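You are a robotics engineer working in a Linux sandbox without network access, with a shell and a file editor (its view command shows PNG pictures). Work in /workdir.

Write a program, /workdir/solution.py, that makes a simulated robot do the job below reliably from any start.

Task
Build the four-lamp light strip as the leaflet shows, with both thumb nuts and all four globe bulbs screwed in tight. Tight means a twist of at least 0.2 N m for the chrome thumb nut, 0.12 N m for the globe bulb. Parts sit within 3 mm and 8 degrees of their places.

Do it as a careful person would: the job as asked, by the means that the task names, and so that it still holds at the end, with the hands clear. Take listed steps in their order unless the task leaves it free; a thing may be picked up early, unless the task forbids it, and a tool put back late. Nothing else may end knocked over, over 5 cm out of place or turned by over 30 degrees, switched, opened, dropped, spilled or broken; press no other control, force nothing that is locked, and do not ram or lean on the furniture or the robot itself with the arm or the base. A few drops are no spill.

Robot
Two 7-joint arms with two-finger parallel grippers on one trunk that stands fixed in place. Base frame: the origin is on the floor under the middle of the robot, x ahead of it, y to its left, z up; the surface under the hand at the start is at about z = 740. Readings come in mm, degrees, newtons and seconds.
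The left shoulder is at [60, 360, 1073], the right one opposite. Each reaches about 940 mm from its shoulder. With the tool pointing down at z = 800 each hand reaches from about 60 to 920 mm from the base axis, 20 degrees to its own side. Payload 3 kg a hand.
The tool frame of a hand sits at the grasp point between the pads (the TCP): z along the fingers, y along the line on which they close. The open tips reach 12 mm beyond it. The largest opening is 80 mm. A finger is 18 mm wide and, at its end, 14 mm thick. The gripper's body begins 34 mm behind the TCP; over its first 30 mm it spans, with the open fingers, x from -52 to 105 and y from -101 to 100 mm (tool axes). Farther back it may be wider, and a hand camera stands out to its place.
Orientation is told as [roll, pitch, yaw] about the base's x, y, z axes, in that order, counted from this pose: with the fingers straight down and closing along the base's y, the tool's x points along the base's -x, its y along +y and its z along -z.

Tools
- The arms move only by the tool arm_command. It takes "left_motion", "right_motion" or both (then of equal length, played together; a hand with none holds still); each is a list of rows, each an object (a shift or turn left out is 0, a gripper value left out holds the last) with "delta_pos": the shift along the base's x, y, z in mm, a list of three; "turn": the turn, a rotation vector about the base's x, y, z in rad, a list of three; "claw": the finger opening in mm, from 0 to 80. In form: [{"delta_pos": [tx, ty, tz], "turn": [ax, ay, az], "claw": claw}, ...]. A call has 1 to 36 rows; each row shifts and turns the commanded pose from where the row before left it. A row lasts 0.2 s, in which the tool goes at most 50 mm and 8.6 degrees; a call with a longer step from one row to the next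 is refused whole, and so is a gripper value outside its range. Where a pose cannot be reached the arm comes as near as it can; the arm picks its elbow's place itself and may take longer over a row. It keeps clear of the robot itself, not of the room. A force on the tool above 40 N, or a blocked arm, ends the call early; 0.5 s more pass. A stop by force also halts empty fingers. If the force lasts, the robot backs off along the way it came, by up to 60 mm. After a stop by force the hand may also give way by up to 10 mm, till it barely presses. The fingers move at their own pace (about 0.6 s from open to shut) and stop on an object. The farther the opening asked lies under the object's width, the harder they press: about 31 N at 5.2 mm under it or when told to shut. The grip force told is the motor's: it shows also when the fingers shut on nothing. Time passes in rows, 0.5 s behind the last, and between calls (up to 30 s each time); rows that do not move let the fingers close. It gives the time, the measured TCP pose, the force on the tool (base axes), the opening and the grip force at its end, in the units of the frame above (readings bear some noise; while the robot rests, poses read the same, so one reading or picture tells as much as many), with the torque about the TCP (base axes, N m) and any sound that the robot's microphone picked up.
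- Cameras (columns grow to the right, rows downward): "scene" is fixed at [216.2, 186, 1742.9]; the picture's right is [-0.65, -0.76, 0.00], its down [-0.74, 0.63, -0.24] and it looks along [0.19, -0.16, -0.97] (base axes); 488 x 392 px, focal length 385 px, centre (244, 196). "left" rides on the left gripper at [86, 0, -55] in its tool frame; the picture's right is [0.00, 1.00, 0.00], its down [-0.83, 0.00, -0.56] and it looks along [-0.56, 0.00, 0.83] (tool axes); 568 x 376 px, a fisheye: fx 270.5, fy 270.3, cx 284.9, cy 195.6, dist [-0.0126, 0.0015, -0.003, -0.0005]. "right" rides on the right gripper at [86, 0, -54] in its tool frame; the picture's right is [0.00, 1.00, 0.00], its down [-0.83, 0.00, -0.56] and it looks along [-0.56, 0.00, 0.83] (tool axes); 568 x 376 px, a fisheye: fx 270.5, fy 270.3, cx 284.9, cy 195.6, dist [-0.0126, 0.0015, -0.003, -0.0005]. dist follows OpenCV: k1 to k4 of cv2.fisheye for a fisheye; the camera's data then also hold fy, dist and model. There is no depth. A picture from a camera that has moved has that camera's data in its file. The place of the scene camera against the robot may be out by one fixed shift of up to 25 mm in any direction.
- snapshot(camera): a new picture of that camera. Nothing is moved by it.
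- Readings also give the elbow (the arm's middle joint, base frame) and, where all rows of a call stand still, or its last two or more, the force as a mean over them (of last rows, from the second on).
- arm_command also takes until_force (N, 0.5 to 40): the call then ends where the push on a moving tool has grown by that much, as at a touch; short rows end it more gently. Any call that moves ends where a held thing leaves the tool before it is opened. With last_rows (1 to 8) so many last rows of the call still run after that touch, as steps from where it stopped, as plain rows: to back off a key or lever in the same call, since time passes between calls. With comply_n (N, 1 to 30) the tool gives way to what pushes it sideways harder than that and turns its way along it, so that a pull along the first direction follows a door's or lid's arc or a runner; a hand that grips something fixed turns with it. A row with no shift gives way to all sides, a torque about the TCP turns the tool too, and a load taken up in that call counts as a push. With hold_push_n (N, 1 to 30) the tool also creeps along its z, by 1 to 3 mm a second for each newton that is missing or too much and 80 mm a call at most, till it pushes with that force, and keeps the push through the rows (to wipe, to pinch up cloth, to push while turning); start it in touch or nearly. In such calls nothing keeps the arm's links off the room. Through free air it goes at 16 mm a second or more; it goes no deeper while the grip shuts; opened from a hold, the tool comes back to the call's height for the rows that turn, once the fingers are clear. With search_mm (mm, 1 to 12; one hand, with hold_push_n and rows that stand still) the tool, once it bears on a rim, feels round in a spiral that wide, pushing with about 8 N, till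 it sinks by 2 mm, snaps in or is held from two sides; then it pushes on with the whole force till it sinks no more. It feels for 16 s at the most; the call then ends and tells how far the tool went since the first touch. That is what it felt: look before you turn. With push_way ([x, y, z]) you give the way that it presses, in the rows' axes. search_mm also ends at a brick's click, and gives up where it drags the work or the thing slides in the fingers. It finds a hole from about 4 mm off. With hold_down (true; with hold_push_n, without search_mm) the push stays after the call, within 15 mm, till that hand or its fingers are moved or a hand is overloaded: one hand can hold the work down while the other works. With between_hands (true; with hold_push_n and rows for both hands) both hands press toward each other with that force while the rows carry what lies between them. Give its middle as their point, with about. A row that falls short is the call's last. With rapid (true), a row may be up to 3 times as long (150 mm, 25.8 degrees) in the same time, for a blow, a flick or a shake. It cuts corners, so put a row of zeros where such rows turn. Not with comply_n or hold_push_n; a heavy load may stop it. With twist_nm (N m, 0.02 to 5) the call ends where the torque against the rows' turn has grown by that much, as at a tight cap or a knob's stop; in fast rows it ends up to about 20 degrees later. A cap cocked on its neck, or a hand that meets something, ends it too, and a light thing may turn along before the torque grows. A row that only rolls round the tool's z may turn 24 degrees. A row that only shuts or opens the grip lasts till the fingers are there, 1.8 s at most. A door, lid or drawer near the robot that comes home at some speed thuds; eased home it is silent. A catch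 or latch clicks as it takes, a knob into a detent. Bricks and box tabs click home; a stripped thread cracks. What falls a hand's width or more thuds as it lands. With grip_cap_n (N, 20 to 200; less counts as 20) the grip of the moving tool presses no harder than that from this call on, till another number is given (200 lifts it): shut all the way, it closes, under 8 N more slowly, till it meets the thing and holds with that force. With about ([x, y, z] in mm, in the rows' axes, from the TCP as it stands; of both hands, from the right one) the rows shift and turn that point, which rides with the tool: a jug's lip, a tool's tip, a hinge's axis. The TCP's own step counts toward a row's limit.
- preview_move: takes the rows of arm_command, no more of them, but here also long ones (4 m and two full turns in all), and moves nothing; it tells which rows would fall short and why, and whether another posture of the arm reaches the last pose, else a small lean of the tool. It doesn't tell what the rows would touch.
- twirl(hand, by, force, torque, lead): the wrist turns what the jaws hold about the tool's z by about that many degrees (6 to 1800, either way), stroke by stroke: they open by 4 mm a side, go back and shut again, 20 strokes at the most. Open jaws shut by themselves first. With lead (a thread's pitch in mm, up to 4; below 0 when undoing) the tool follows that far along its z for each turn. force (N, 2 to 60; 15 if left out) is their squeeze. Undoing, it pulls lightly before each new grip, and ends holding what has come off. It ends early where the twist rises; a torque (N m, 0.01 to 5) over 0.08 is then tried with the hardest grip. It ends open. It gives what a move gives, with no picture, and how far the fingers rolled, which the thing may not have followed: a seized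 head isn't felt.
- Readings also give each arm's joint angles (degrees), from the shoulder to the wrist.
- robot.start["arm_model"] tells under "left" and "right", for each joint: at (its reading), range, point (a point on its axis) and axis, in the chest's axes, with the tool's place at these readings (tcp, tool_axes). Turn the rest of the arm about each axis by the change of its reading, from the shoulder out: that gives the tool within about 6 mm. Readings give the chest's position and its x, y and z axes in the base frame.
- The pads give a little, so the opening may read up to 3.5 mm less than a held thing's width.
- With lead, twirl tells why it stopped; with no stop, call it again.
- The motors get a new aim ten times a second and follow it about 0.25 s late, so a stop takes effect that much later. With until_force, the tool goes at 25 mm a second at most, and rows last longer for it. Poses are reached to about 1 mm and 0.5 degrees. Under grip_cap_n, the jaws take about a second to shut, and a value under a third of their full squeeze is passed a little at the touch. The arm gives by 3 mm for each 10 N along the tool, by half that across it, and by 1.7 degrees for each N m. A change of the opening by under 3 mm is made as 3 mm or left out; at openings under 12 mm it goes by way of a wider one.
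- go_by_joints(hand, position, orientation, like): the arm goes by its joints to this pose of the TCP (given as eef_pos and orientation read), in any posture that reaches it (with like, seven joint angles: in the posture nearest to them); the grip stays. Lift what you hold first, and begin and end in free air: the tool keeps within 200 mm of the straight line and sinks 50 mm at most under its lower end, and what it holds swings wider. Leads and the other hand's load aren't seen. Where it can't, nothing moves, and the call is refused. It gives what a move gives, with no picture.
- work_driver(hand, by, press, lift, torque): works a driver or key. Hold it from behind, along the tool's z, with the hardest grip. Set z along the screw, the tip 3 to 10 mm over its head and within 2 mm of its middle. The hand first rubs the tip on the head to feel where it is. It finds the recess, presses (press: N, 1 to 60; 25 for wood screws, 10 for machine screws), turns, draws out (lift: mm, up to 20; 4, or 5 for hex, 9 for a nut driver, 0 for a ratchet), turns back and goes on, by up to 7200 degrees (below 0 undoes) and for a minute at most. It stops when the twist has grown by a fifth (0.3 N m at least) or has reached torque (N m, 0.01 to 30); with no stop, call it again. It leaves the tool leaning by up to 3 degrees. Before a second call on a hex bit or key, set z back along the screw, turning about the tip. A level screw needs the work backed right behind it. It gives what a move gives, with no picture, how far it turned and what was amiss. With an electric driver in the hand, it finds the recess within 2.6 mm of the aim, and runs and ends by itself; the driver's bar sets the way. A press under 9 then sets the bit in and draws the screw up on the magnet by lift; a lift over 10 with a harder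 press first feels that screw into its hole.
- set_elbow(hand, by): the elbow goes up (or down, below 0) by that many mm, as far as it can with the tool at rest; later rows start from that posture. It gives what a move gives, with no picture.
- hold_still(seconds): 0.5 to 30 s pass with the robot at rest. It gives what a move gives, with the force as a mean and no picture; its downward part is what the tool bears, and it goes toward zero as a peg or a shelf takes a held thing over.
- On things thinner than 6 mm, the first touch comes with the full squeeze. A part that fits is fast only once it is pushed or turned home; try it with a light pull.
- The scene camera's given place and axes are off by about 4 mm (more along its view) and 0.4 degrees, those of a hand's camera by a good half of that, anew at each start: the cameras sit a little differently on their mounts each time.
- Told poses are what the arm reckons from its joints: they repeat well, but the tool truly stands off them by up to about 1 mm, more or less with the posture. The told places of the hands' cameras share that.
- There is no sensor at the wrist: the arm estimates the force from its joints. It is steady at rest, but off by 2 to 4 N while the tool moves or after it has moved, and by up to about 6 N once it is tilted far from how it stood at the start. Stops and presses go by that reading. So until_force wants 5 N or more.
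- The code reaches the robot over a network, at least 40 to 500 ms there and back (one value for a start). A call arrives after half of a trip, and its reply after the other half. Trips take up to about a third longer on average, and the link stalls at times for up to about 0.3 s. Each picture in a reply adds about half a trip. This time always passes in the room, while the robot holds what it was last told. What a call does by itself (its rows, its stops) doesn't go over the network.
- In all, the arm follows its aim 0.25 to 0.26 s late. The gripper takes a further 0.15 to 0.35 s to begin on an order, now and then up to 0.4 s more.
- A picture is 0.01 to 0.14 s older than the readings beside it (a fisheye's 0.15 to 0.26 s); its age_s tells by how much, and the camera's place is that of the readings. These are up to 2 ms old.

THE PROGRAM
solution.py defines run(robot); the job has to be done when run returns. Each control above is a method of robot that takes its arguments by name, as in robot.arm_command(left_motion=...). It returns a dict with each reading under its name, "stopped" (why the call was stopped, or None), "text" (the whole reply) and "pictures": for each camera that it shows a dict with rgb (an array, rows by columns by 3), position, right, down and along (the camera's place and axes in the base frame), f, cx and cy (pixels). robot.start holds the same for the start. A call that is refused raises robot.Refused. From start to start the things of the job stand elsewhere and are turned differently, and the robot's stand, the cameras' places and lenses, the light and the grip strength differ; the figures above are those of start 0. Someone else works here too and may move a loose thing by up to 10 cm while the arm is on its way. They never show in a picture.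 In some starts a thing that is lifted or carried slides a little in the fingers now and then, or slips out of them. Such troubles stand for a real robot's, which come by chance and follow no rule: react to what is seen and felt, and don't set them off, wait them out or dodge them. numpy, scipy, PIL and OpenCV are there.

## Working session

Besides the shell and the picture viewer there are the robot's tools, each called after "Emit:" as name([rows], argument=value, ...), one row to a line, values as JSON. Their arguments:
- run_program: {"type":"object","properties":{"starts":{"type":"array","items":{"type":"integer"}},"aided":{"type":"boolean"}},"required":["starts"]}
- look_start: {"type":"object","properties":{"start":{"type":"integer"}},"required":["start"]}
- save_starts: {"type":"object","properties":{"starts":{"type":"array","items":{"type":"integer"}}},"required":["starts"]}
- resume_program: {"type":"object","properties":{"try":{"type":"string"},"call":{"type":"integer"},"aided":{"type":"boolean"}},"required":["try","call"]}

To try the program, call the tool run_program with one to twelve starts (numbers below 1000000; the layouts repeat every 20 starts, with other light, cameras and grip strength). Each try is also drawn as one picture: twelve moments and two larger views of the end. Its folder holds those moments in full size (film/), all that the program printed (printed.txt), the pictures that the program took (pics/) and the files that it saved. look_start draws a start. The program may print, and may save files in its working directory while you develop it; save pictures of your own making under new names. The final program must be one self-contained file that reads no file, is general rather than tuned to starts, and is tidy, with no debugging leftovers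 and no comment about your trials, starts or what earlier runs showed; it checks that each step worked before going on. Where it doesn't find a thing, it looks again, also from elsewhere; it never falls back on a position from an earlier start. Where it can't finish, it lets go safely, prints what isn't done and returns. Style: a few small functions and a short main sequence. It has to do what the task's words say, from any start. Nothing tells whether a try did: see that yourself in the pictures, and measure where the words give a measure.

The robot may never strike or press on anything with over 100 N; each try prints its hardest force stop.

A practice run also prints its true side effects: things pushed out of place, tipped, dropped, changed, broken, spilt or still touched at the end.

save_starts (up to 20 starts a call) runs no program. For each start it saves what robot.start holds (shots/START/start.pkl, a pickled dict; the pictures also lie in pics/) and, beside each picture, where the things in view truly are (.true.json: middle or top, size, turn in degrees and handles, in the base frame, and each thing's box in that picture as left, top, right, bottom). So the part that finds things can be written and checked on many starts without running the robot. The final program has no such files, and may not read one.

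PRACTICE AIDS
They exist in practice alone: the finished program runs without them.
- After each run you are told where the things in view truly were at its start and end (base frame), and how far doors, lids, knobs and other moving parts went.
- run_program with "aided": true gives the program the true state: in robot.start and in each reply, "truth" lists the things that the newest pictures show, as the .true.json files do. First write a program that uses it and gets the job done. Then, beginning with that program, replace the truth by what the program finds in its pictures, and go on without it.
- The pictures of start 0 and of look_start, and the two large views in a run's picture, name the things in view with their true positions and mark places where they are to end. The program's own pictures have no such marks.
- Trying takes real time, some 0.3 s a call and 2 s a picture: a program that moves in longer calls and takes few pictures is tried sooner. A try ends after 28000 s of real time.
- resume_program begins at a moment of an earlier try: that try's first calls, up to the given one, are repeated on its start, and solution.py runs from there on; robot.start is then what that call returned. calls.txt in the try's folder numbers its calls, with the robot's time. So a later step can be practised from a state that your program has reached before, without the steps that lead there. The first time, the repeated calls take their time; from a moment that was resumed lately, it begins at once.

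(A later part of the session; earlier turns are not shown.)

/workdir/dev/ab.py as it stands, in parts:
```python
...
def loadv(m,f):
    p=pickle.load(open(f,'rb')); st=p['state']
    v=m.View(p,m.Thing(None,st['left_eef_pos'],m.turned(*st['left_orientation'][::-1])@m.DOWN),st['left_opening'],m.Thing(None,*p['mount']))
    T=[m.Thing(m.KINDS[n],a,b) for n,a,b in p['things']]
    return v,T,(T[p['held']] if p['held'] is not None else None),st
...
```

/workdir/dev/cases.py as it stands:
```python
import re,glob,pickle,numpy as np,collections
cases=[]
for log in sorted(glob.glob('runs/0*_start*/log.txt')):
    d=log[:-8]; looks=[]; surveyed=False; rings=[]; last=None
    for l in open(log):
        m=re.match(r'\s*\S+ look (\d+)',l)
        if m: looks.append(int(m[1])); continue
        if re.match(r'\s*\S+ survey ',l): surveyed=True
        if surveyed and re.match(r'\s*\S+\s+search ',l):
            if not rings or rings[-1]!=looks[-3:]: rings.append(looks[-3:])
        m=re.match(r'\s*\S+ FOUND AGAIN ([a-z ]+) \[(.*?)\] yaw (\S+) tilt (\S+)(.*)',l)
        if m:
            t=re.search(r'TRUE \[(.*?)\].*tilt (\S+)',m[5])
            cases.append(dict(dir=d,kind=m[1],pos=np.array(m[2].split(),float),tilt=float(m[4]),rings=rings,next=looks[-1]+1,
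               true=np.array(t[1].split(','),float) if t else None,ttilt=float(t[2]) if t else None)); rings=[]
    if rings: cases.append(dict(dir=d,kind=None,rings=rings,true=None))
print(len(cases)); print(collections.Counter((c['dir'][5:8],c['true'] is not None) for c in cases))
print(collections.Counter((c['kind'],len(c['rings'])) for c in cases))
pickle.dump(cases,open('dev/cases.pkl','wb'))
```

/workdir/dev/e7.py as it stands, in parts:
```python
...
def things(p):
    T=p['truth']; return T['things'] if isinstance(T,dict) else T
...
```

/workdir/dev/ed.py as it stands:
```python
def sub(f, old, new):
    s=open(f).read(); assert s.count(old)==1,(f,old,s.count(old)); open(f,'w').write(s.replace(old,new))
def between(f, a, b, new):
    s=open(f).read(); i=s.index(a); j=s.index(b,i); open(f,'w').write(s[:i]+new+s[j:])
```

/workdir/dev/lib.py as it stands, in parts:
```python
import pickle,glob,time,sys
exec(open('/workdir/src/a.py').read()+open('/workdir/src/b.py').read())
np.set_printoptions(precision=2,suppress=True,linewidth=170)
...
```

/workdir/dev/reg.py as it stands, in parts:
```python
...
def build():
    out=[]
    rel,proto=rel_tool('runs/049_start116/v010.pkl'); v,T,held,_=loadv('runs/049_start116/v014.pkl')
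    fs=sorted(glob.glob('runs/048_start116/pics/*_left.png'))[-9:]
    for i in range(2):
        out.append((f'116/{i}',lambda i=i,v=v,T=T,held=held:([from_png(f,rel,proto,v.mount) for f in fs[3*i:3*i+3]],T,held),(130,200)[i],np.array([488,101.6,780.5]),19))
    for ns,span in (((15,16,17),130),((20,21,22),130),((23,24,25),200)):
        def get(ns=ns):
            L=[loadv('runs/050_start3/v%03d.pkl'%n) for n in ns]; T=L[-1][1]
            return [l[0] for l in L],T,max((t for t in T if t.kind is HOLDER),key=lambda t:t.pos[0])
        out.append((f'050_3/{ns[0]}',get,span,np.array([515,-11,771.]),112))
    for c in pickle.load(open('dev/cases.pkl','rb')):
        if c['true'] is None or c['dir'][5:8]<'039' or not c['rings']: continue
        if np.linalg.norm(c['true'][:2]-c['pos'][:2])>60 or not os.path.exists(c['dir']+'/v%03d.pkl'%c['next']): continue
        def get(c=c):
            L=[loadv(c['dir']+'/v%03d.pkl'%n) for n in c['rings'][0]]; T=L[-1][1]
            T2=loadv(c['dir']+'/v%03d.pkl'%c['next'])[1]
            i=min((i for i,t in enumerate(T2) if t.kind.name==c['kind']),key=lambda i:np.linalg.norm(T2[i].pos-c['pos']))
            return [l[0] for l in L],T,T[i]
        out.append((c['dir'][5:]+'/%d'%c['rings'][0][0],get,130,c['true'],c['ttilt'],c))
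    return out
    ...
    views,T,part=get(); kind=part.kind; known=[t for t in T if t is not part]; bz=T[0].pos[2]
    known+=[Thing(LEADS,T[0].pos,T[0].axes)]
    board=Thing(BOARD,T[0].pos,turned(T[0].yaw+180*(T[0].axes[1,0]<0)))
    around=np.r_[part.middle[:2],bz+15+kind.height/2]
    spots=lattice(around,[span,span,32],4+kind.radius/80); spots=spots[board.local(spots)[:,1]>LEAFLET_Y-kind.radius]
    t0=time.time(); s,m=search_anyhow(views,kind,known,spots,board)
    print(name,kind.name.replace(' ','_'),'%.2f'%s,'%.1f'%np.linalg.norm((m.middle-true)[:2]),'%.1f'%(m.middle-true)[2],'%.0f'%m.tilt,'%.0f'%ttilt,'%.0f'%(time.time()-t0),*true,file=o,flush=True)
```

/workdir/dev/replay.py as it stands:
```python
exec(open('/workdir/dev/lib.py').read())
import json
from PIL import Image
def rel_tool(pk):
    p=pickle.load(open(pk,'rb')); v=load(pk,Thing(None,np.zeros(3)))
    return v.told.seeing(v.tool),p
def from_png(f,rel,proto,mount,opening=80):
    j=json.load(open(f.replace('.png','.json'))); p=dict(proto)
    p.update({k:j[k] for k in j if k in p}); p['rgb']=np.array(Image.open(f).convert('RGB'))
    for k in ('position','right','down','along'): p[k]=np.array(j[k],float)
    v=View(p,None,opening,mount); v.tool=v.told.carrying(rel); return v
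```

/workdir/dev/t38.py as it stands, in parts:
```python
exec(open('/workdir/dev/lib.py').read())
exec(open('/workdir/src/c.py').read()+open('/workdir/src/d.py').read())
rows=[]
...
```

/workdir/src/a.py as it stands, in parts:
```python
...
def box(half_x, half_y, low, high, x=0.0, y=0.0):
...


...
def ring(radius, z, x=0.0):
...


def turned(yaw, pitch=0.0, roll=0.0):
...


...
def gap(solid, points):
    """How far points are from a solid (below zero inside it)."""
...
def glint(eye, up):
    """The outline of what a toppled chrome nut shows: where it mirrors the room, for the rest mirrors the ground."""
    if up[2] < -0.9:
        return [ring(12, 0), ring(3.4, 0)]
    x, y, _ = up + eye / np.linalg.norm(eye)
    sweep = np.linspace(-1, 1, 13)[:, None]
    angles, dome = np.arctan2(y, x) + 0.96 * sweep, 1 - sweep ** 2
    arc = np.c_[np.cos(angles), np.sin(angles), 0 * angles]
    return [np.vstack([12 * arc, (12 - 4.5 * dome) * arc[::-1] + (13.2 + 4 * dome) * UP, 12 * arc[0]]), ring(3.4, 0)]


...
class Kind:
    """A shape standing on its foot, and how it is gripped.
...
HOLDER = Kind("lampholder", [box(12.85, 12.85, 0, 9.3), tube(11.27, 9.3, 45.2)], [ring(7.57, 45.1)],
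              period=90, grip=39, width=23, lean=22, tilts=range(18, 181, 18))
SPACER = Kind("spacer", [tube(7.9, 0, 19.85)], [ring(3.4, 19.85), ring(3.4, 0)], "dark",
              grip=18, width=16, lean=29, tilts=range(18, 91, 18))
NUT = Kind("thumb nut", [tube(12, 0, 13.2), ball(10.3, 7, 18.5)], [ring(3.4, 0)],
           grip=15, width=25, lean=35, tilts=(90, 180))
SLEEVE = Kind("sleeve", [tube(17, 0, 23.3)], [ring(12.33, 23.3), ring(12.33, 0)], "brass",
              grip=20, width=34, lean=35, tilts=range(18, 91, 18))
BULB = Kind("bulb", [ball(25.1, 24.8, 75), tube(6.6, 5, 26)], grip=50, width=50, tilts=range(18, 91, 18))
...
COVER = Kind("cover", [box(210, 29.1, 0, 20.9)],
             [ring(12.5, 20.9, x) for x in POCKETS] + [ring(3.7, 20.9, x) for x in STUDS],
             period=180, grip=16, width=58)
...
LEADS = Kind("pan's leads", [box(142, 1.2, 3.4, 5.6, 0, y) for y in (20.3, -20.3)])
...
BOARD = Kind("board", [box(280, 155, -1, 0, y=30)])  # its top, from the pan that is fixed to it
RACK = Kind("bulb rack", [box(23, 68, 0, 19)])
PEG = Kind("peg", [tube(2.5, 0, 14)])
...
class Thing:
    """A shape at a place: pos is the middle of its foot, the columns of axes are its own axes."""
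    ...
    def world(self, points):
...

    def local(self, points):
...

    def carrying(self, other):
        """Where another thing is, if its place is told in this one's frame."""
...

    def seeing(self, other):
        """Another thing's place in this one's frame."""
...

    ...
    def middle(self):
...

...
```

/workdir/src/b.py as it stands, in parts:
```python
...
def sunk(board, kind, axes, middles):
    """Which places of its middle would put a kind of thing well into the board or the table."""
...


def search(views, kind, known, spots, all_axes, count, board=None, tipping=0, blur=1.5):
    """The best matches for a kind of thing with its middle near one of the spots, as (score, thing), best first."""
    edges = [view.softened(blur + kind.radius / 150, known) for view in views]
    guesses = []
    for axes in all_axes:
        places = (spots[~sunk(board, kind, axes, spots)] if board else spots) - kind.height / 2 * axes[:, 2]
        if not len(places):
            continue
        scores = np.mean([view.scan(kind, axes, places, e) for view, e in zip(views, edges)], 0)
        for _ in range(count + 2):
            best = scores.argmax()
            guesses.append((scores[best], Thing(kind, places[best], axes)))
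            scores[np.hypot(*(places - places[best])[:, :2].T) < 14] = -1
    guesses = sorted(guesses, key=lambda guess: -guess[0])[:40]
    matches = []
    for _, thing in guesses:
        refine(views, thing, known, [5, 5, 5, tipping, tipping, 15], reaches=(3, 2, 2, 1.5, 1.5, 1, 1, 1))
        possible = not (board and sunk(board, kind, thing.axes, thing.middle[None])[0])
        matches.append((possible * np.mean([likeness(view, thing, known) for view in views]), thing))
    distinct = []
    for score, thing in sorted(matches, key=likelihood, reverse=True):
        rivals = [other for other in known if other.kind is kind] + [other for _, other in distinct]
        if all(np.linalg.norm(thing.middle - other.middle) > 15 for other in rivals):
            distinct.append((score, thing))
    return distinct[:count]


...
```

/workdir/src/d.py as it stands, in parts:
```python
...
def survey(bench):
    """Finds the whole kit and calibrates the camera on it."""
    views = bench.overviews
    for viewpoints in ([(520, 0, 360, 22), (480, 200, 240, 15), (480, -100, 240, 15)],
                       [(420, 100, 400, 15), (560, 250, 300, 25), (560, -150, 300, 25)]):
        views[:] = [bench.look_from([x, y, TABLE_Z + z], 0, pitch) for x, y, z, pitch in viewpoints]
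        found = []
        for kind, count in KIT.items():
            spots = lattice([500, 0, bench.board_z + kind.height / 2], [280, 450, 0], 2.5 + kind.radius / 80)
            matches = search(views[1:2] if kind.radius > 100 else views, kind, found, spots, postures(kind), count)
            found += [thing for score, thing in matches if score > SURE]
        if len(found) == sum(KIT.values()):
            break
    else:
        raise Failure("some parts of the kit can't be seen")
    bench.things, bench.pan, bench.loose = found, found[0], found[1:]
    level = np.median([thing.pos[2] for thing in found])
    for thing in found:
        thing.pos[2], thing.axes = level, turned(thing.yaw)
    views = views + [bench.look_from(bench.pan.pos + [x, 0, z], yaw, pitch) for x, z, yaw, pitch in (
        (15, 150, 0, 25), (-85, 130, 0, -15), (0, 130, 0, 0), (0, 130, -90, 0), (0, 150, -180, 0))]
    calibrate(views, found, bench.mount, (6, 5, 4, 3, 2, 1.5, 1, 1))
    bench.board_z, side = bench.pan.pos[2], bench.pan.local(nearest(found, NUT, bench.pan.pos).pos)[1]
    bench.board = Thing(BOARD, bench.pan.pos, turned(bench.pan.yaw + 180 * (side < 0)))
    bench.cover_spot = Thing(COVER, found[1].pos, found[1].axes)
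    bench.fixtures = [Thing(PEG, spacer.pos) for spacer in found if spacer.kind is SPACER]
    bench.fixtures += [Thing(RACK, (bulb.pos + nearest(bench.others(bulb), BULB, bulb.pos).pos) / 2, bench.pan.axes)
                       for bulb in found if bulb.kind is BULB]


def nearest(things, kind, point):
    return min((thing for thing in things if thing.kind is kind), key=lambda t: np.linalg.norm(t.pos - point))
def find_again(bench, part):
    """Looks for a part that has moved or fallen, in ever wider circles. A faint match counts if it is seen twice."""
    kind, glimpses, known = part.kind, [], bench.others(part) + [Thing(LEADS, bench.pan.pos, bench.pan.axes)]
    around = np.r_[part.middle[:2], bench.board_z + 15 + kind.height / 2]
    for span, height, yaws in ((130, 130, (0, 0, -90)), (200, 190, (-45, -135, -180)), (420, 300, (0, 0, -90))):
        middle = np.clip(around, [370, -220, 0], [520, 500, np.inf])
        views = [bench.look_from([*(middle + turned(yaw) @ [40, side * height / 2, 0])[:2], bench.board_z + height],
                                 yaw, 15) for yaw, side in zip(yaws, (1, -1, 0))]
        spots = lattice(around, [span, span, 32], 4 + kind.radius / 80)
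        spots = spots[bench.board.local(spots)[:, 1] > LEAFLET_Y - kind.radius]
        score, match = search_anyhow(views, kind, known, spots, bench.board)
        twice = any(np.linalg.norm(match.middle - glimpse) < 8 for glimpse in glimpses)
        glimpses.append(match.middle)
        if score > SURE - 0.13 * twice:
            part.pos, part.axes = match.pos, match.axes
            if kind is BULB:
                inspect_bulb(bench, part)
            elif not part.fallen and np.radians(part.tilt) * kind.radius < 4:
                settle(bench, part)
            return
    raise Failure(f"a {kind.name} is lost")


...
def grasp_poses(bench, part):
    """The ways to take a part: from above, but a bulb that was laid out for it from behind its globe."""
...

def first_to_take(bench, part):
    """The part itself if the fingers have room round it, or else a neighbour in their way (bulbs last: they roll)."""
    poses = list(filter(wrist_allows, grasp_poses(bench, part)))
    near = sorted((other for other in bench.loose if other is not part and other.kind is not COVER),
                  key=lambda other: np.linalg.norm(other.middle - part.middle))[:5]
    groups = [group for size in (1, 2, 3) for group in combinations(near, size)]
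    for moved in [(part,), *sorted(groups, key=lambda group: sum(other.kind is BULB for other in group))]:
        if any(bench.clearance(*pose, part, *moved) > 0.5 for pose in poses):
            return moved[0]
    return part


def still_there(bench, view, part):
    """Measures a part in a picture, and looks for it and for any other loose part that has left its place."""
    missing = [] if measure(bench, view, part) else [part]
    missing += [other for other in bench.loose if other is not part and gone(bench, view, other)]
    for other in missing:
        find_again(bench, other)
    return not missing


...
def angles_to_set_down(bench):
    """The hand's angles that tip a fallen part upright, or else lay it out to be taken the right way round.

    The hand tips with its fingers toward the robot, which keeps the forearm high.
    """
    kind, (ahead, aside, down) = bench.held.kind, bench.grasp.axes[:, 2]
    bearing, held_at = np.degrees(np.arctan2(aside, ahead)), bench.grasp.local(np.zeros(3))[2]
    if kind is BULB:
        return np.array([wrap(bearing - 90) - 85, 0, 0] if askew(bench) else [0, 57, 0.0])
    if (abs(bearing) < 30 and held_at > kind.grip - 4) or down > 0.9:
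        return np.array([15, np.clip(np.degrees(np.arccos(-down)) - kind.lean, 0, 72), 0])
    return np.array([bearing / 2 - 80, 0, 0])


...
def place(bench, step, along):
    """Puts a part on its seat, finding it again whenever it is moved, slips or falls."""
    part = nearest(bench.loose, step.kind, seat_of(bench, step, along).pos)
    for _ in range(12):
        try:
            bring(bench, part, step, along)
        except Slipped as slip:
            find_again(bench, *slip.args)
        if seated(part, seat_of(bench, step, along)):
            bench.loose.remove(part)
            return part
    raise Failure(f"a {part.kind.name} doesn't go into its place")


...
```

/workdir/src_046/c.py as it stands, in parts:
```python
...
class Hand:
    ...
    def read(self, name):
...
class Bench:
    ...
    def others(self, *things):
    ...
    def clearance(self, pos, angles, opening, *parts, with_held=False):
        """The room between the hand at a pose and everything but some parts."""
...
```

View /tmp/m.png

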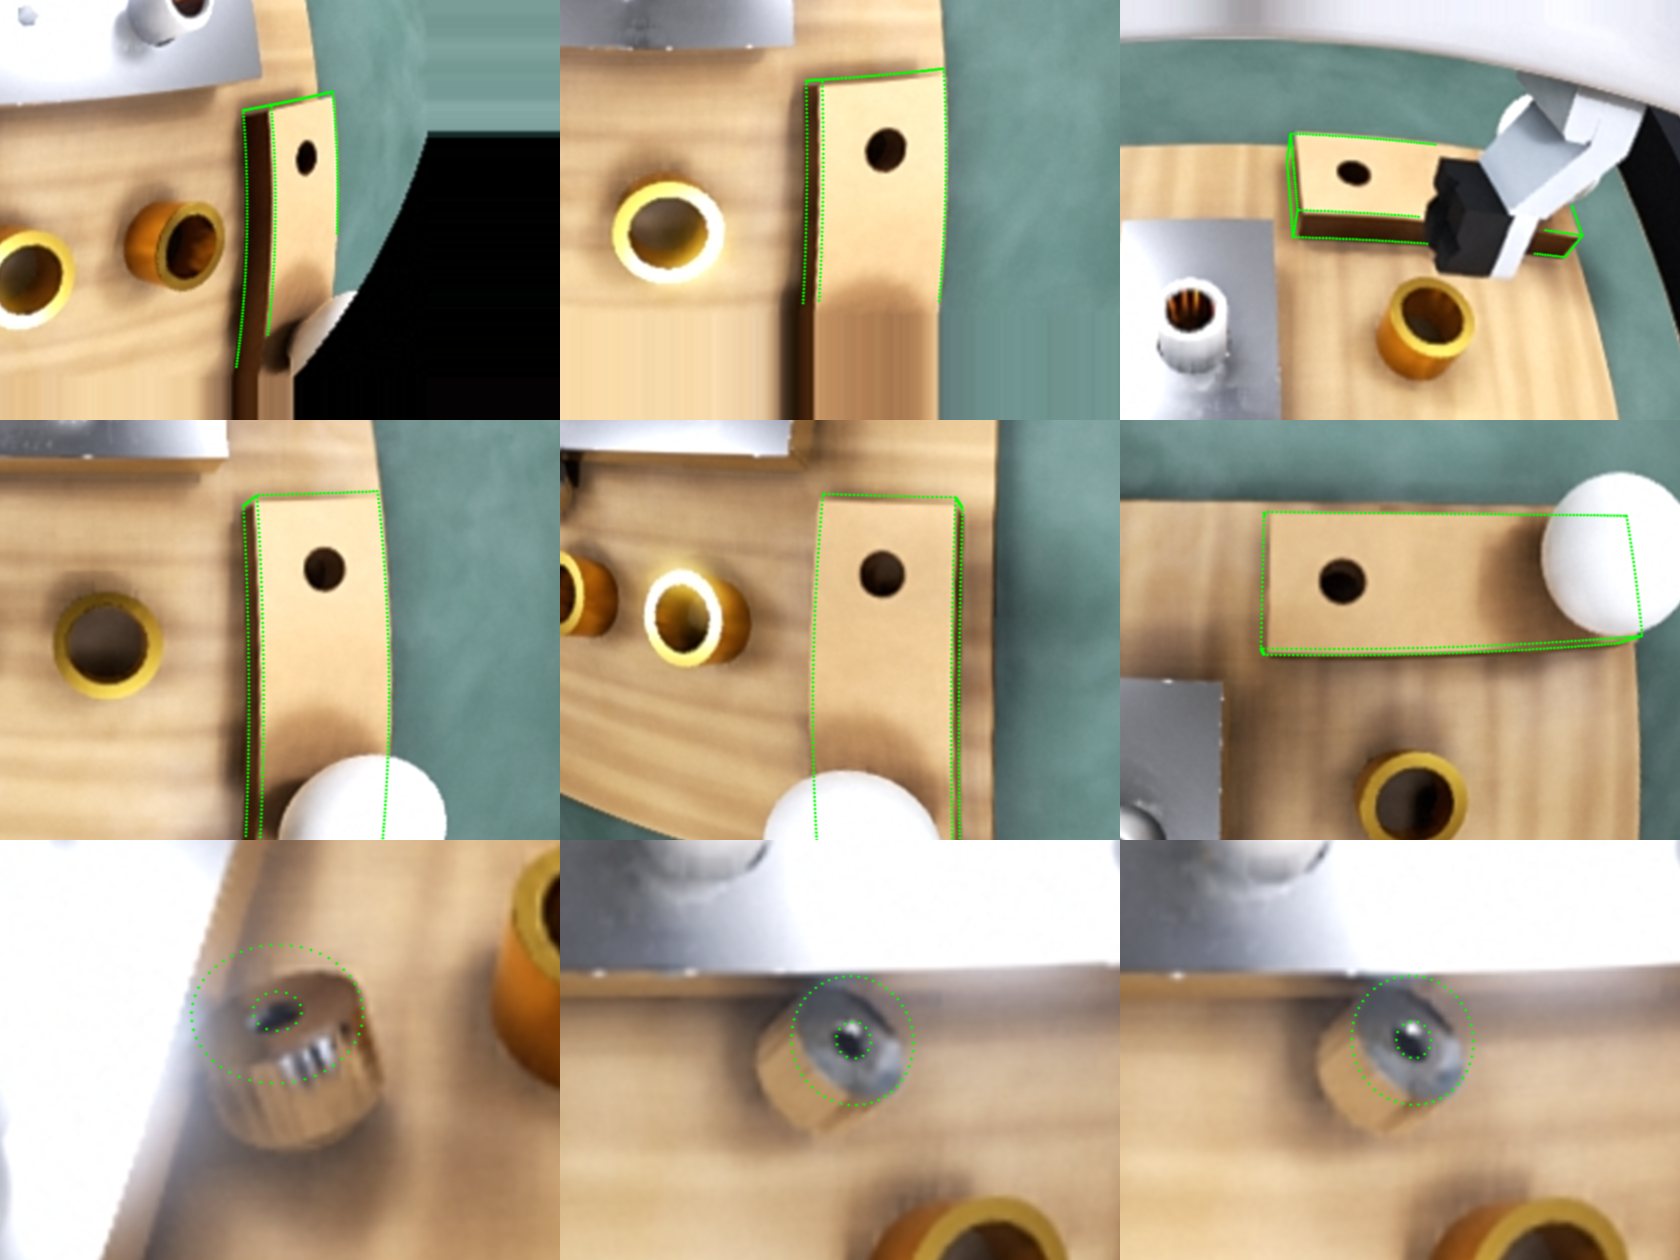

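```bash
cd /workdir; rm -rf src_051; cp -r src src_051; cat dev/ed.py; python3 - <<'EOF'
exec(open('dev/ed.py').read())
sub('src/a.py','''    if up[2] < -0.9:
''','''    if up[2] < -0.7:
''')
sub('src/a.py','tilts=(90, 180))','tilts=(90, 145, 180))')
sub('src/a.py','RACK = Kind("bulb rack", [box(23, 68, 0, 19)])','RACK = Kind("bulb rack", [box(67, 22.5, 0, 19)], [ring(7.2, 19, x) for x in (42, -42)])')
sub('src/b.py','''def search(views, kind, known,''','''def room_for(thing, others):
    """The share of a thing's bulk that isn't inside other things. A sleeve or the cover may go round them."""
    points = thing.world(thing.kind.core)
    inside = [gap(solid, other.local(points)) < -1 for other in others for solid in other.kind.solids]
    return 1 if thing.kind in (SLEEVE, COVER) else 1 - np.any(inside, 0).mean()


def search(views, kind, known,''')
sub('src/b.py','''        possible = not (board and sunk(board, kind, thing.axes, thing.middle[None])[0])
''','''        possible = 0 if board and sunk(board, kind, thing.axes, thing.middle[None])[0] else room_for(thing, known)
''')
sub('src/d.py','''    bench.fixtures = [Thing(PEG, spacer.pos) for spacer in found if spacer.kind is SPACER]
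    bench.fixtures += [Thing(RACK, (bulb.pos + nearest(bench.others(bulb), BULB, bulb.pos).pos) / 2, bench.pan.axes)
                       for bulb in found if bulb.kind is BULB]
''','''    bench.fixtures = [Thing(PEG, spacer.pos) for spacer in found if spacer.kind is SPACER]
    bench.fixtures += [Thing(RACK, (one.pos + other.pos) / 2, turned(bench.pan.yaw + 90))
                       for one, other in combinations(found, 2)
                       if one.kind is other.kind is BULB and np.linalg.norm(one.pos - other.pos) < 100]
    bench.fixtures.append(Thing(LEADS, bench.pan.pos, bench.pan.axes))
''')
sub('src/d.py','bench.others(part) + [Thing(LEADS, bench.pan.pos, bench.pan.axes)]','bench.others(part) + bench.fixtures')
sub('src/d.py','or down > 0.9:','or down > 0.7:')
EOF
awk '$1>1290' runs/051_start6/log.txt | grep -E "FOUND|handiest|lower|WAY|ASIDE|hold|DROP|FAIL" | cut -c1-210 | head -70
python3 - <<'EOF'
exec(open('/workdir/dev/lib.py').read())
for k in (HOLDER,SPACER,NUT,BULB): print(k.name,len(k.skin)); print(np.c_[np.hypot(*k.core[:,:2].T),k.core[:,2]].T)
EOF
```

```text
def sub(f, old, new):
    s=open(f).read(); assert s.count(old)==1,(f,old,s.count(old)); open(f,'w').write(s.replace(old,new))
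def between(f, a, b, new):
    s=open(f).read(); i=s.index(a); j=s.index(b,i); open(f,'w').write(s[:i]+new+s[j:])
1296.3   sight lampholder [487.12 102.01 755.34] yaw 90.48 tilt 0.0 TRUE [487.0, 102.0, 779.0] foot 756.0 yaw -90.0 tilt 0
1296.3   handiest 9 (array([404.44, 172.84, 771.34]), array([-45.,   0.,   0.]), 52) 4.8
1308.4   lower 771.3 True [405.5 172.8 771.7] F [ 0.9 -0.2 -1.6] 
1309.8   hold 31.0 [ 0.26  0.   20.36]
1309.8   handiest 21 (array([487.76, 101.78, 798.7 ]), array([-29.17,  -0.1 ,   0.  ]), 45) 7.6
1321.7   lower 796.3 False [487.1 102.6 798.8] F [-0.2 -1.7  1.1] stopped in row 14 (left hand): the force on the tool changed by as much as was asked; the commanded pose now l
1329.6   sight lampholder [ 488.35 -107.2   755.34] yaw 91.09 tilt 0.0 TRUE [488.0, -107.0, 779.0] foot 756.0 yaw -90.0 tilt 0
1329.6   handiest 4 (array([ 399.75, -122.97,  771.34]), array([-120.,    0.,    0.]), 52) 4.5
1343.7   lower 771.3 True [ 400.9 -123.4  771.7] F [ 0.2 -1.  -0.7] 
1345.0   hold 32.2 [ 0.56 -0.   20.26]
1345.0   handiest 0 (array([ 488.26, -106.66,  798.6 ]), array([-31.04,  -0.1 ,  -0.  ]), 45) 7.6
1352.6 DROPPED sleeve across 0.85 [ 475.31 -109.02  837.6 ]
1363.8 FOUND AGAIN sleeve [ 431.52 -131.83  766.28] yaw -37.55 tilt 89.8 mid [ 427.68 -142.83  766.33] TRUE [428.0, -143.0, 768.0] foot 745.0 yaw 161.0 tilt 90
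1387.7   sight lampholder [ 488.07 -107.24  755.34] yaw 90.98 tilt 0.0 TRUE [488.0, -107.0, 779.0] foot 756.0 yaw -90.0 tilt 0
1387.7   handiest 41 (array([ 427.57, -130.72,  769.28]), array([-109.71,    0.  ,    0.  ]), 48) -6.3
1411.2   lower 769.3 False [ 427.1 -131.4  789.5] F [-0.6  0.   0.2] stopped in row 9 (left hand): the force on the tool changed by as much as was asked; the commanded pose now li
1426.3 FOUND AGAIN sleeve [ 431.36 -131.68  766.26] yaw -32.80 tilt 89.7 mid [ 427.5  -142.67  766.31] TRUE [428.0, -143.0, 768.0] foot 745.0 yaw 161.0 tilt 90
1451.3   sight lampholder [ 487.83 -107.09  755.34] yaw 91.00 tilt 0.0 TRUE [488.0, -107.0, 779.0] foot 756.0 yaw -90.0 tilt 0
1451.3   handiest 40 (array([ 435.02, -133.05,  769.26]), array([-109.68,    0.  ,    0.  ]), 48) -6.9
1474.2   lower 769.3 False [ 435.4 -134.2  790.3] F [-1.2  0.3  2.5] stopped in row 9 (left hand): the force on the tool changed by as much as was asked; the commanded pose now li
1489.5 FOUND AGAIN sleeve [ 423.72 -153.59  766.43] yaw -136.64 tilt 90.5 mid [ 427.63 -142.62  766.33] TRUE [428.0, -143.0, 768.0] foot 745.0 yaw 161.0 tilt 90
1514.0   sight lampholder [ 487.99 -107.57  755.34] yaw 91.13 tilt 0.0 TRUE [488.0, -107.0, 779.0] foot 756.0 yaw -90.0 tilt 0
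1514.0   handiest 25 (array([ 426.89, -133.78,  769.27]), array([-109.76,    0.  ,    0.  ]), 48) -7.8
1537.9   lower 769.3 False [ 426.2 -133.9  789.2] F [-1.3  0.1  0.8] stopped in row 9 (left hand): the force on the tool changed by as much as was asked; the commanded pose now li
1552.3 FOUND AGAIN sleeve [ 423.69 -153.89  766.66] yaw -119.30 tilt 91.5 mid [ 427.7  -142.95  766.35] TRUE [428.0, -143.0, 768.0] foot 745.0 yaw 161.0 tilt 90
1577.7   sight lampholder [ 488.15 -107.5   755.34] yaw 91.11 tilt 0.0 TRUE [488.0, -107.0, 779.0] foot 756.0 yaw -90.0 tilt 0
1577.7   handiest 25 (array([ 426.85, -133.78,  769.13]), array([-110.15,    0.  ,    0.  ]), 48) -7.8
1601.5   lower 769.1 False [ 427.  -135.1  789.1] F [-0.3 -0.4  0.5] stopped in row 8 (left hand): the force on the tool changed by as much as was asked; the commanded pose now li
1615.9 FOUND AGAIN sleeve [ 423.76 -153.67  766.5 ] yaw -131.15 tilt 91.3 mid [ 427.72 -142.72  766.23] TRUE [428.0, -143.0, 768.0] foot 745.0 yaw 161.0 tilt 90
1641.2   sight lampholder [ 488.04 -107.47  755.34] yaw 91.07 tilt 0.0 TRUE [488.0, -107.0, 779.0] foot 756.0 yaw -90.0 tilt 0
1641.2   handiest 24 (array([ 430.34, -134.9 ,  769.04]), array([-109.88,    0.  ,    0.  ]), 48) -7.9
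1665.9   lower 769.0 False [ 431.  -136.1  789.5] F [-0.3  0.   1.5] stopped in row 8 (left hand): the force on the tool changed by as much as was asked; the commanded pose now li
1680.4 FOUND AGAIN sleeve [ 431.35 -131.41  766.41] yaw -16.44 tilt 90.0 mid [ 427.51 -142.41  766.4 ] TRUE [428.0, -143.0, 768.0] foot 745.0 yaw 161.0 tilt 90
1706.1   sight lampholder [ 488.06 -107.49  755.34] yaw 91.05 tilt 0.0 TRUE [488.0, -107.0, 779.0] foot 756.0 yaw -90.0 tilt 0
1706.1   handiest 17 (array([ 427.41, -130.14,  766.41]), array([-109.19,    0.  ,    0.  ]), 48) -7.7
1730.8   lower 766.4 False [ 427.5 -131.1  789.1] F [-1.7  0.   0. ] stopped in row 9 (left hand): the force on the tool changed by as much as was asked; the commanded pose now li
1745.3 FOUND AGAIN sleeve [ 423.52 -153.85  766.5 ] yaw -112.78 tilt 91.2 mid [ 427.51 -142.9   766.26] TRUE [428.0, -143.0, 768.0] foot 745.0 yaw 161.0 tilt 90
1770.6   sight lampholder [ 487.98 -107.41  755.34] yaw 91.03 tilt 0.0 TRUE [488.0, -107.0, 779.0] foot 756.0 yaw -90.0 tilt 0
1770.6   handiest 24 (array([ 430.03, -134.7 ,  769.09]), array([-110.1,    0. ,    0. ]), 48) -7.9
1795.7   lower 769.1 False [ 430.4 -135.8  789.5] F [-0.8 -0.3  1.3] stopped in row 9 (left hand): the force on the tool changed by as much as was asked; the commanded pose now li
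1810.3 FOUND AGAIN sleeve [ 423.44 -153.76  766.82] yaw -111.64 tilt 91.2 mid [ 427.48 -142.83  766.57] TRUE [428.0, -143.0, 768.0] foot 745.0 yaw 161.0 tilt 90
1836.8   sight lampholder [ 487.81 -107.14  755.34] yaw 91.07 tilt 0.0 TRUE [488.0, -107.0, 779.0] foot 756.0 yaw -90.0 tilt 0
1836.8 IN THE WAY bulb [ 422.68 -195.6   751.34] yaw 0.54 tilt 0.0
1836.8   handiest 15 (array([ 422.68, -195.6 ,  801.34]), array([45.,  0.,  0.]), 68) 19.0
1851.5   lower 801.3 True [ 422.8 -196.5  801.3] F [-0.7 -0.7 -0.6] 
1853.5   hold 49.3 [-0.19 -0.   49.46]
1872.6   lower 763.3 False [401.9 501.1 770. ] F [-0.3  1.1 -3.5] stopped in row 10 (left hand): the force on the tool changed by as much as was asked; the commanded pose now l
1927.5 FOUND AGAIN bulb [353.84 501.45 744.23] yaw 0.00 tilt 66.0 mid [388.   501.45 759.44] TRUE [420.0, 294.0, 789.0] foot 752.0 yaw -90.0 tilt 0
1927.5 SET ASIDE
1933.8   sight lampholder [ 488.77 -107.54  755.34] yaw 91.16 tilt 0.0 TRUE [488.0, -107.0, 779.0] foot 756.0 yaw -90.0 tilt 0
1933.8   handiest 37 (array([ 419.4 , -152.76,  769.82]), array([-110.15,    0.  ,    0.  ]), 48) 0.5
1959.0   lower 769.8 True [ 420.  -152.2  769.7] F [-1.5 -1.   1. ] 
1960.8   hold 31.0 [-0.54 -0.    3.1 ]
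1980.7   lower 758.8 True [372.5 430.  759.5] F [ 0.1 -0.3  0.2] 
1996.8 FOUND AGAIN sleeve [369.01 453.37 754.57] yaw -34.67 tilt 89.8 mid [370.78 441.86 754.6 ] TRUE [371.0, 441.0, 756.0] foot 733.0 yaw -171.0 tilt 90
1996.8 SET ASIDE
2023.3   sight lampholder [ 488.7  -107.75  755.34] yaw 91.14 tilt 0.0 TRUE [488.0, -107.0, 779.0] foot 756.0 yaw -90.0 tilt 0
2023.3   handiest 3 (array([369.57, 432.66, 754.62]), array([-81.06,   0.  ,   0.  ]), 48) 16.5
2038.1   lower 754.6 True [371.9 434.  754.5] F [ 0.1 -1.2 -0.8] 
2039.7   hold 31.3 [19.59  0.   -0.1 ]
2050.7   lower 755.1 True [482.9 458.5 755.6] F [ 0.1 -0.5 -0.7] 
2069.1 FOUND AGAIN sleeve [502.53 461.96 754.41] yaw -62.39 tilt 90.2 mid [491.04 460.01 754.37] TRUE [491.0, 460.0, 756.0] foot 733.0 yaw 100.0 tilt 90
2069.1 SET ASIDE
2093.9   sight lampholder [ 488.   -107.33  755.34] yaw 91.10 tilt 0.0 TRUE [488.0, -107.0, 779.0] foot 756.0 yaw -90.0 tilt 0
2093.9   handiest 0 (array([480.44, 458.32, 754.35]), array([9.8, 0. , 0. ]), 48) 29.0
2110.2   lower 754.3 True [483.4 458.1 755.2] F [-0.3 -0.8 -0.4] 
2112.2   hold 31.3 [-19.79  -0.     0.36]
2120.5   lower 764.5 True [465.4 497.9 764.8] F [-0.8  0.5  2.1] 
2135.4 FOUND AGAIN sleeve [478.83 501.96 739.34] yaw -0.29 tilt 0.0 TRUE [479.0, 502.0, 752.0] foot 740.0 yaw 128.0 tilt 180
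2135.4 SET ASIDE
lampholder 334
[[14.54  7.66 10.28  7.66 10.84  9.02  9.02  5.41  1.8   5.41  5.41  9.02  9.02]
 [ 3.8  11.24  7.52 11.24  7.52 25.6  25.6  11.24 39.96 11.24 39.96 39.96 39.96]]
spacer 98
[[ 6.32  6.32  6.32  6.32  3.16  6.32  0.    6.32  3.16  6.32  6.32  6.32  6.32]
 [ 1.99 13.9   5.96 17.87  1.99 17.87  1.99 17.87  1.99 17.87  9.93  1.99 13.9 ]]
thumb nut 224
[[ 9.6   9.6   9.6   9.6   9.6   9.6   9.6   7.83  4.4   4.4   5.88  7.92  6.26]
 [ 1.93  8.97  1.93  8.97  1.93  8.97  1.93 13.56  8.25  8.25  8.91 13.4   9.14]]
bulb 808
[[16.4  19.38 18.31 14.45 19.49 10.86 20.   10.86 18.75 19.65 17.11  5.28  5.28]
 [37.63 54.48 40.98 63.16 44.38 66.11 51.03 66.11 56.41 53.37 38.71 23.38 20.02]]
```

```bash
cd /workdir; python3 - <<'EOF'
exec(open('dev/ed.py').read())
between('src/d.py','def first_to_take','def still_there','''def first_to_take(bench, part):
    """The part itself if the fingers have room round it, or else a neighbour in their way (bulbs last: they roll)."""
    poses = list(filter(wrist_allows, grasp_poses(bench, part)))
    near = sorted((other for other in bench.loose if other is not part and other.kind is not COVER),
                  key=lambda other: np.linalg.norm(other.middle - part.middle))[:5]
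    groups = [group for size in (1, 2, 3) for group in combinations(near, size)]
    enough = min(0.5, max(bench.clearance(*pose, part, *near) for pose in poses) - 3)
    for moved in [(part,), *sorted(groups, key=lambda group: sum(other.kind is BULB for other in group))]:
        if any(bench.clearance(*pose, part, *moved) > enough for pose in poses):
            return moved[0]
    return part


''')
sub('src/d.py','for _ in range(12):\n        try:','for _ in range(20):\n        try:')
s=open('dev/reg.py').read()
s=s.replace("""        if np.linalg.norm(c['true'][:2]-c['pos'][:2])>60 or not""","""        if c['dir'].endswith('051_start1'):
            if c['rings'][0][0]>108: continue
            if c['kind']=='thumb nut': c['true'],c['ttilt']=np.array([441.,-27,763]),148
        elif np.linalg.norm(c['true'][:2]-c['pos'][:2])>60: continue
        if not""")
s=s.replace("""    known+=[Thing(LEADS,T[0].pos,T[0].axes)]
""","""    known+=[Thing(LEADS,T[0].pos,T[0].axes)]
    if not os.environ.get('OLD'):
        d=c[0]['dir'] if c else 'runs/049_start116' if name[:3]=='116' else 'runs/050_start3'
        T0=loadv(d+'/v008.pkl')[1]; back=lambda t: T[0].carrying(T0[0].seeing(t))
        known+=[back(Thing(PEG,t.pos)) for t in T0 if t.kind is SPACER]
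        known+=[back(Thing(RACK,(a.pos+b.pos)/2,turned(T0[0].yaw+90))) for a,b in combinations(T0,2) if a.kind is b.kind is BULB and np.linalg.norm(a.pos-b.pos)<100]
""")
open('dev/reg.py','w').write(s)
EOF
python3 dev/cases.py; ls /tmp/*.out /tmp/r* /tmp/o* 2>/dev/null | head -30; python3 - <<'EOF'
import sys; sys.argv=['x','dev/var_none.py']
src=open('/workdir/dev/reg.py').read().split("sel=os.environ")[0]
exec(src)
import collections
print(len(C)); print(collections.Counter((c[0][:3],c[5]['kind'] if len(c)>5 else 'holder') for c in C))
open('/tmp/all_names','w').write('\n'.join(c[0] for c in C))
open('/tmp/sel_nut','w').write('\n'.join(c[0] for c in C if len(c)>5 and c[5]['kind']=='thumb nut'))
EOF
```

```text
546
Counter({('050', True): 90, ('043', True): 83, ('051', True): 77, ('045', True): 63, ('039', True): 54, ('044', True): 32, ('026', True): 29, ('025', True): 24, ('024', True): 18, ('035', False): 18, ('014', True): 13, ('046', False): 7, ('022', True): 4, ('044', False): 4, ('047', True): 4, ('021', True): 3, ('033', True): 3, ('034', True): 3, ('038', False): 3, ('042', True): 3, ('051', False): 3, ('032', True): 2, ('039', False): 2, ('029', False): 1, ('042', False): 1, ('043', False): 1, ('050', False): 1})
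Counter({('lampholder', 1): 206, ('spacer', 1): 75, ('cover', 1): 70, ('thumb nut', 1): 61, ('sleeve', 1): 59, ('bulb', 1): 35, ('bulb', 0): 8, ('thumb nut', 2): 6, (None, 3): 6, ('bulb', 2): 4, ('sleeve', 2): 4, ('lampholder', 2): 4, ('thumb nut', 3): 3, ('cover', 2): 2, ('bulb', 3): 2, (None, 2): 1})
/tmp/o0
/tmp/o1
/tmp/o2
/tmp/reg.log
/tmp/reg_b
/tmp/reg_old
387
Counter({('050', 'lampholder'): 67, ('043', 'lampholder'): 35, ('051', 'lampholder'): 30, ('045', 'cover'): 24, ('039', 'lampholder'): 23, ('045', 'bulb'): 23, ('051', 'thumb nut'): 20, ('051', 'sleeve'): 17, ('043', 'cover'): 13, ('050', 'spacer'): 13, ('039', 'cover'): 12, ('043', 'thumb nut'): 12, ('043', 'sleeve'): 11, ('044', 'lampholder'): 11, ('039', 'spacer'): 9, ('043', 'spacer'): 9, ('044', 'spacer'): 8, ('045', 'thumb nut'): 8, ('044', 'sleeve'): 5, ('050', 'sleeve'): 5, ('039', 'sleeve'): 4, ('039', 'thumb nut'): 4, ('050', 'holder'): 3, ('044', 'cover'): 3, ('047', 'lampholder'): 3, ('116', 'holder'): 2, ('042', 'thumb nut'): 2, ('044', 'thumb nut'): 2, ('044', 'bulb'): 2, ('051', 'bulb'): 2, ('039', 'bulb'): 1, ('045', 'lampholder'): 1, ('045', 'sleeve'): 1, ('047', 'thumb nut'): 1, ('050', 'cover'): 1})
```

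```bash
cd /workdir; wc -l /tmp/sel /tmp/reg_b /tmp/reg_old; (cat /tmp/sel_nut; echo; grep 051_start1 /tmp/all_names) | sort -u > /tmp/sel1; wc -l /tmp/sel1; for i in 0 1; do SEL=/tmp/sel1 python3 dev/reg.py dev/var_none.py /tmp/n$i $i 2 & done; wait; cat /tmp/n0 /tmp/n1 | sort > /tmp/reg_n; cat /tmp/reg_n
```

```text
    0 /tmp/sel
  118 /tmp/reg_b
  118 /tmp/reg_old
  236 total
57 /tmp/sel1
Still running in the background as job /tmp/bash_jobs.1000/cdfc2036ee9e (pid 12495).
```

```bash
cd /workdir; cat /tmp/bash_jobs.1000/cdfc2036ee9e/rc 2>/dev/null; pgrep -af reg.py; cat /tmp/n0 /tmp/n1 | sort; cmp solution.py final_048.py && echo same
```

```text
0
039_start1/102 thumb_nut 0.62 0.8 -0.7 180 180 16 352.0 2.0 761.0
039_start1/106 thumb_nut 0.62 0.5 0.1 180 180 16 352.0 2.0 761.0
039_start1/111 thumb_nut 0.58 2.1 -2.4 90 90 21 437.0 518.0 752.0
039_start1/122 thumb_nut 0.64 0.9 -2.6 0 0 16 391.0 85.0 761.0
042_start8/26 thumb_nut 0.55 0.4 -0.2 90 90 16 369.0 30.0 764.0
042_start9/26 thumb_nut 0.66 1.0 1.1 179 180 16 379.0 49.0 761.0
043_start5/112 thumb_nut 0.41 1.5 -1.8 90 90 14 419.0 -32.0 764.0
043_start5/120 thumb_nut 0.57 0.7 -2.3 91 90 20 391.0 493.0 752.0
043_start5/125 thumb_nut 0.50 0.8 -0.2 180 180 20 402.0 504.0 749.0
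043_start5/130 thumb_nut 0.52 1.6 -5.1 90 90 20 394.0 505.0 752.0
043_start5/135 thumb_nut 0.54 0.7 0.0 1 0 22 402.0 504.0 749.0
043_start5/143 thumb_nut 0.55 0.5 -2.1 1 0 14 424.0 106.0 761.0
043_start6/100 thumb_nut 0.33 1.3 -3.8 1 0 13 430.0 -20.0 761.0
043_start6/105 thumb_nut 0.34 1.0 -2.9 0 0 13 430.0 -20.0 761.0
043_start6/110 thumb_nut 0.39 0.4 -1.3 0 0 13 430.0 -20.0 761.0
043_start6/119 thumb_nut 0.47 1.0 -1.3 0 0 14 367.0 2.0 761.0
043_start6/124 thumb_nut 0.49 1.0 -1.4 1 0 20 391.0 499.0 749.0
043_start6/133 thumb_nut 0.49 0.4 -1.0 1 0 14 407.0 102.0 761.0
044_start1/101 thumb_nut 0.62 0.6 -2.5 1 0 16 393.0 85.0 761.0
044_start1/93 thumb_nut 0.66 1.0 -2.6 1 0 15 393.0 10.0 761.0
045_start4/44 thumb_nut 0.57 0.8 -1.9 0 0 15 397.0 15.0 761.0
045_start4/52 thumb_nut 0.55 1.0 -1.4 1 0 15 397.0 84.0 761.0
045_start9/48 thumb_nut 0.61 0.9 -1.8 0 0 14 396.0 14.0 761.0
045_start9/57 thumb_nut 0.69 0.3 0.2 179 180 15 414.0 132.0 761.0
045_start9/67 thumb_nut 0.63 1.4 -1.7 90 90 21 427.0 543.0 752.0
045_start9/72 thumb_nut 0.64 1.5 -1.8 90 90 22 427.0 543.0 752.0
045_start9/77 thumb_nut 0.63 1.5 -2.0 90 90 20 427.0 543.0 752.0
045_start9/82 thumb_nut 0.58 1.6 0.4 1 0 20 441.0 564.0 749.0
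047_start3/34 thumb_nut 0.64 0.9 -5.6 180 0 15 337.0 -58.0 761.0
051_start1/10 lampholder 0.69 0.7 -2.2 0 0 39 364.0 -84.0 775.0
051_start1/101 thumb_nut 0.55 1.2 -0.3 147 148 14 441.0 -27.0 763.0
051_start1/106 thumb_nut 0.53 0.9 0.1 147 148 15 441.0 -27.0 763.0
051_start1/15 lampholder 0.48 0.7 -3.0 1 0 43 485.0 -3.0 779.0
051_start1/20 lampholder 0.56 0.4 -2.2 110 112 43 515.0 94.0 771.0
051_start1/25 lampholder 0.56 1.0 -1.2 92 92 62 392.0 495.0 752.0
051_start1/30 lampholder 0.72 1.3 -2.5 0 0 65 400.0 503.0 763.0
051_start1/39 lampholder 0.38 0.6 -2.7 0 0 45 478.0 -109.0 787.0
051_start1/44 bulb 0.70 208.0 -30.3 69 0 25 419.0 295.0 789.0
051_start1/51 lampholder 0.52 1.2 -1.6 0 0 47 478.0 -109.0 787.0
051_start1/76 thumb_nut 0.54 1.7 -2.3 146 148 15 441.0 -27.0 763.0
051_start1/80 thumb_nut 0.10 228.0 24.1 90 148 17 441.0 -27.0 763.0
051_start1/84 thumb_nut 0.56 0.7 -0.6 146 148 16 441.0 -27.0 763.0
051_start1/88 thumb_nut 0.52 0.6 -0.1 147 148 15 441.0 -27.0 763.0
051_start1/92 thumb_nut 0.53 0.8 -0.3 148 148 14 441.0 -27.0 763.0
051_start1/96 thumb_nut 0.50 1.3 -1.1 146 148 15 441.0 -27.0 763.0
051_start2/101 thumb_nut 0.49 0.5 -1.9 145 141 15 484.0 127.0 790.0
051_start2/109 thumb_nut 0.29 1.0 1.7 180 180 21 391.0 499.0 749.0
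051_start2/117 thumb_nut 0.62 1.5 -2.4 90 90 20 395.0 506.0 752.0
051_start2/122 thumb_nut 0.54 1.1 -0.6 0 0 20 399.0 502.0 749.0
051_start2/83 thumb_nut 0.46 0.9 -3.0 90 90 15 427.0 -17.0 764.0
051_start2/88 thumb_nut 0.52 0.7 -2.4 90 90 21 389.0 501.0 752.0
051_start2/93 thumb_nut 0.56 1.2 -2.6 0 0 21 397.0 502.0 749.0
051_start3/73 thumb_nut 0.32 192.5 2.2 142 90 14 443.0 -24.0 764.0
051_start6/45 thumb_nut 0.49 0.1 -1.5 1 0 14 389.0 10.0 761.0
051_start6/75 thumb_nut 0.48 0.7 -0.5 0 0 14 471.0 -47.0 788.0
051_start6/83 thumb_nut 0.35 0.2 -5.5 180 0 14 476.0 140.0 788.0
051_start6/88 thumb_nut 0.41 0.5 -1.6 1 0 14 476.0 140.0 788.0
same
```

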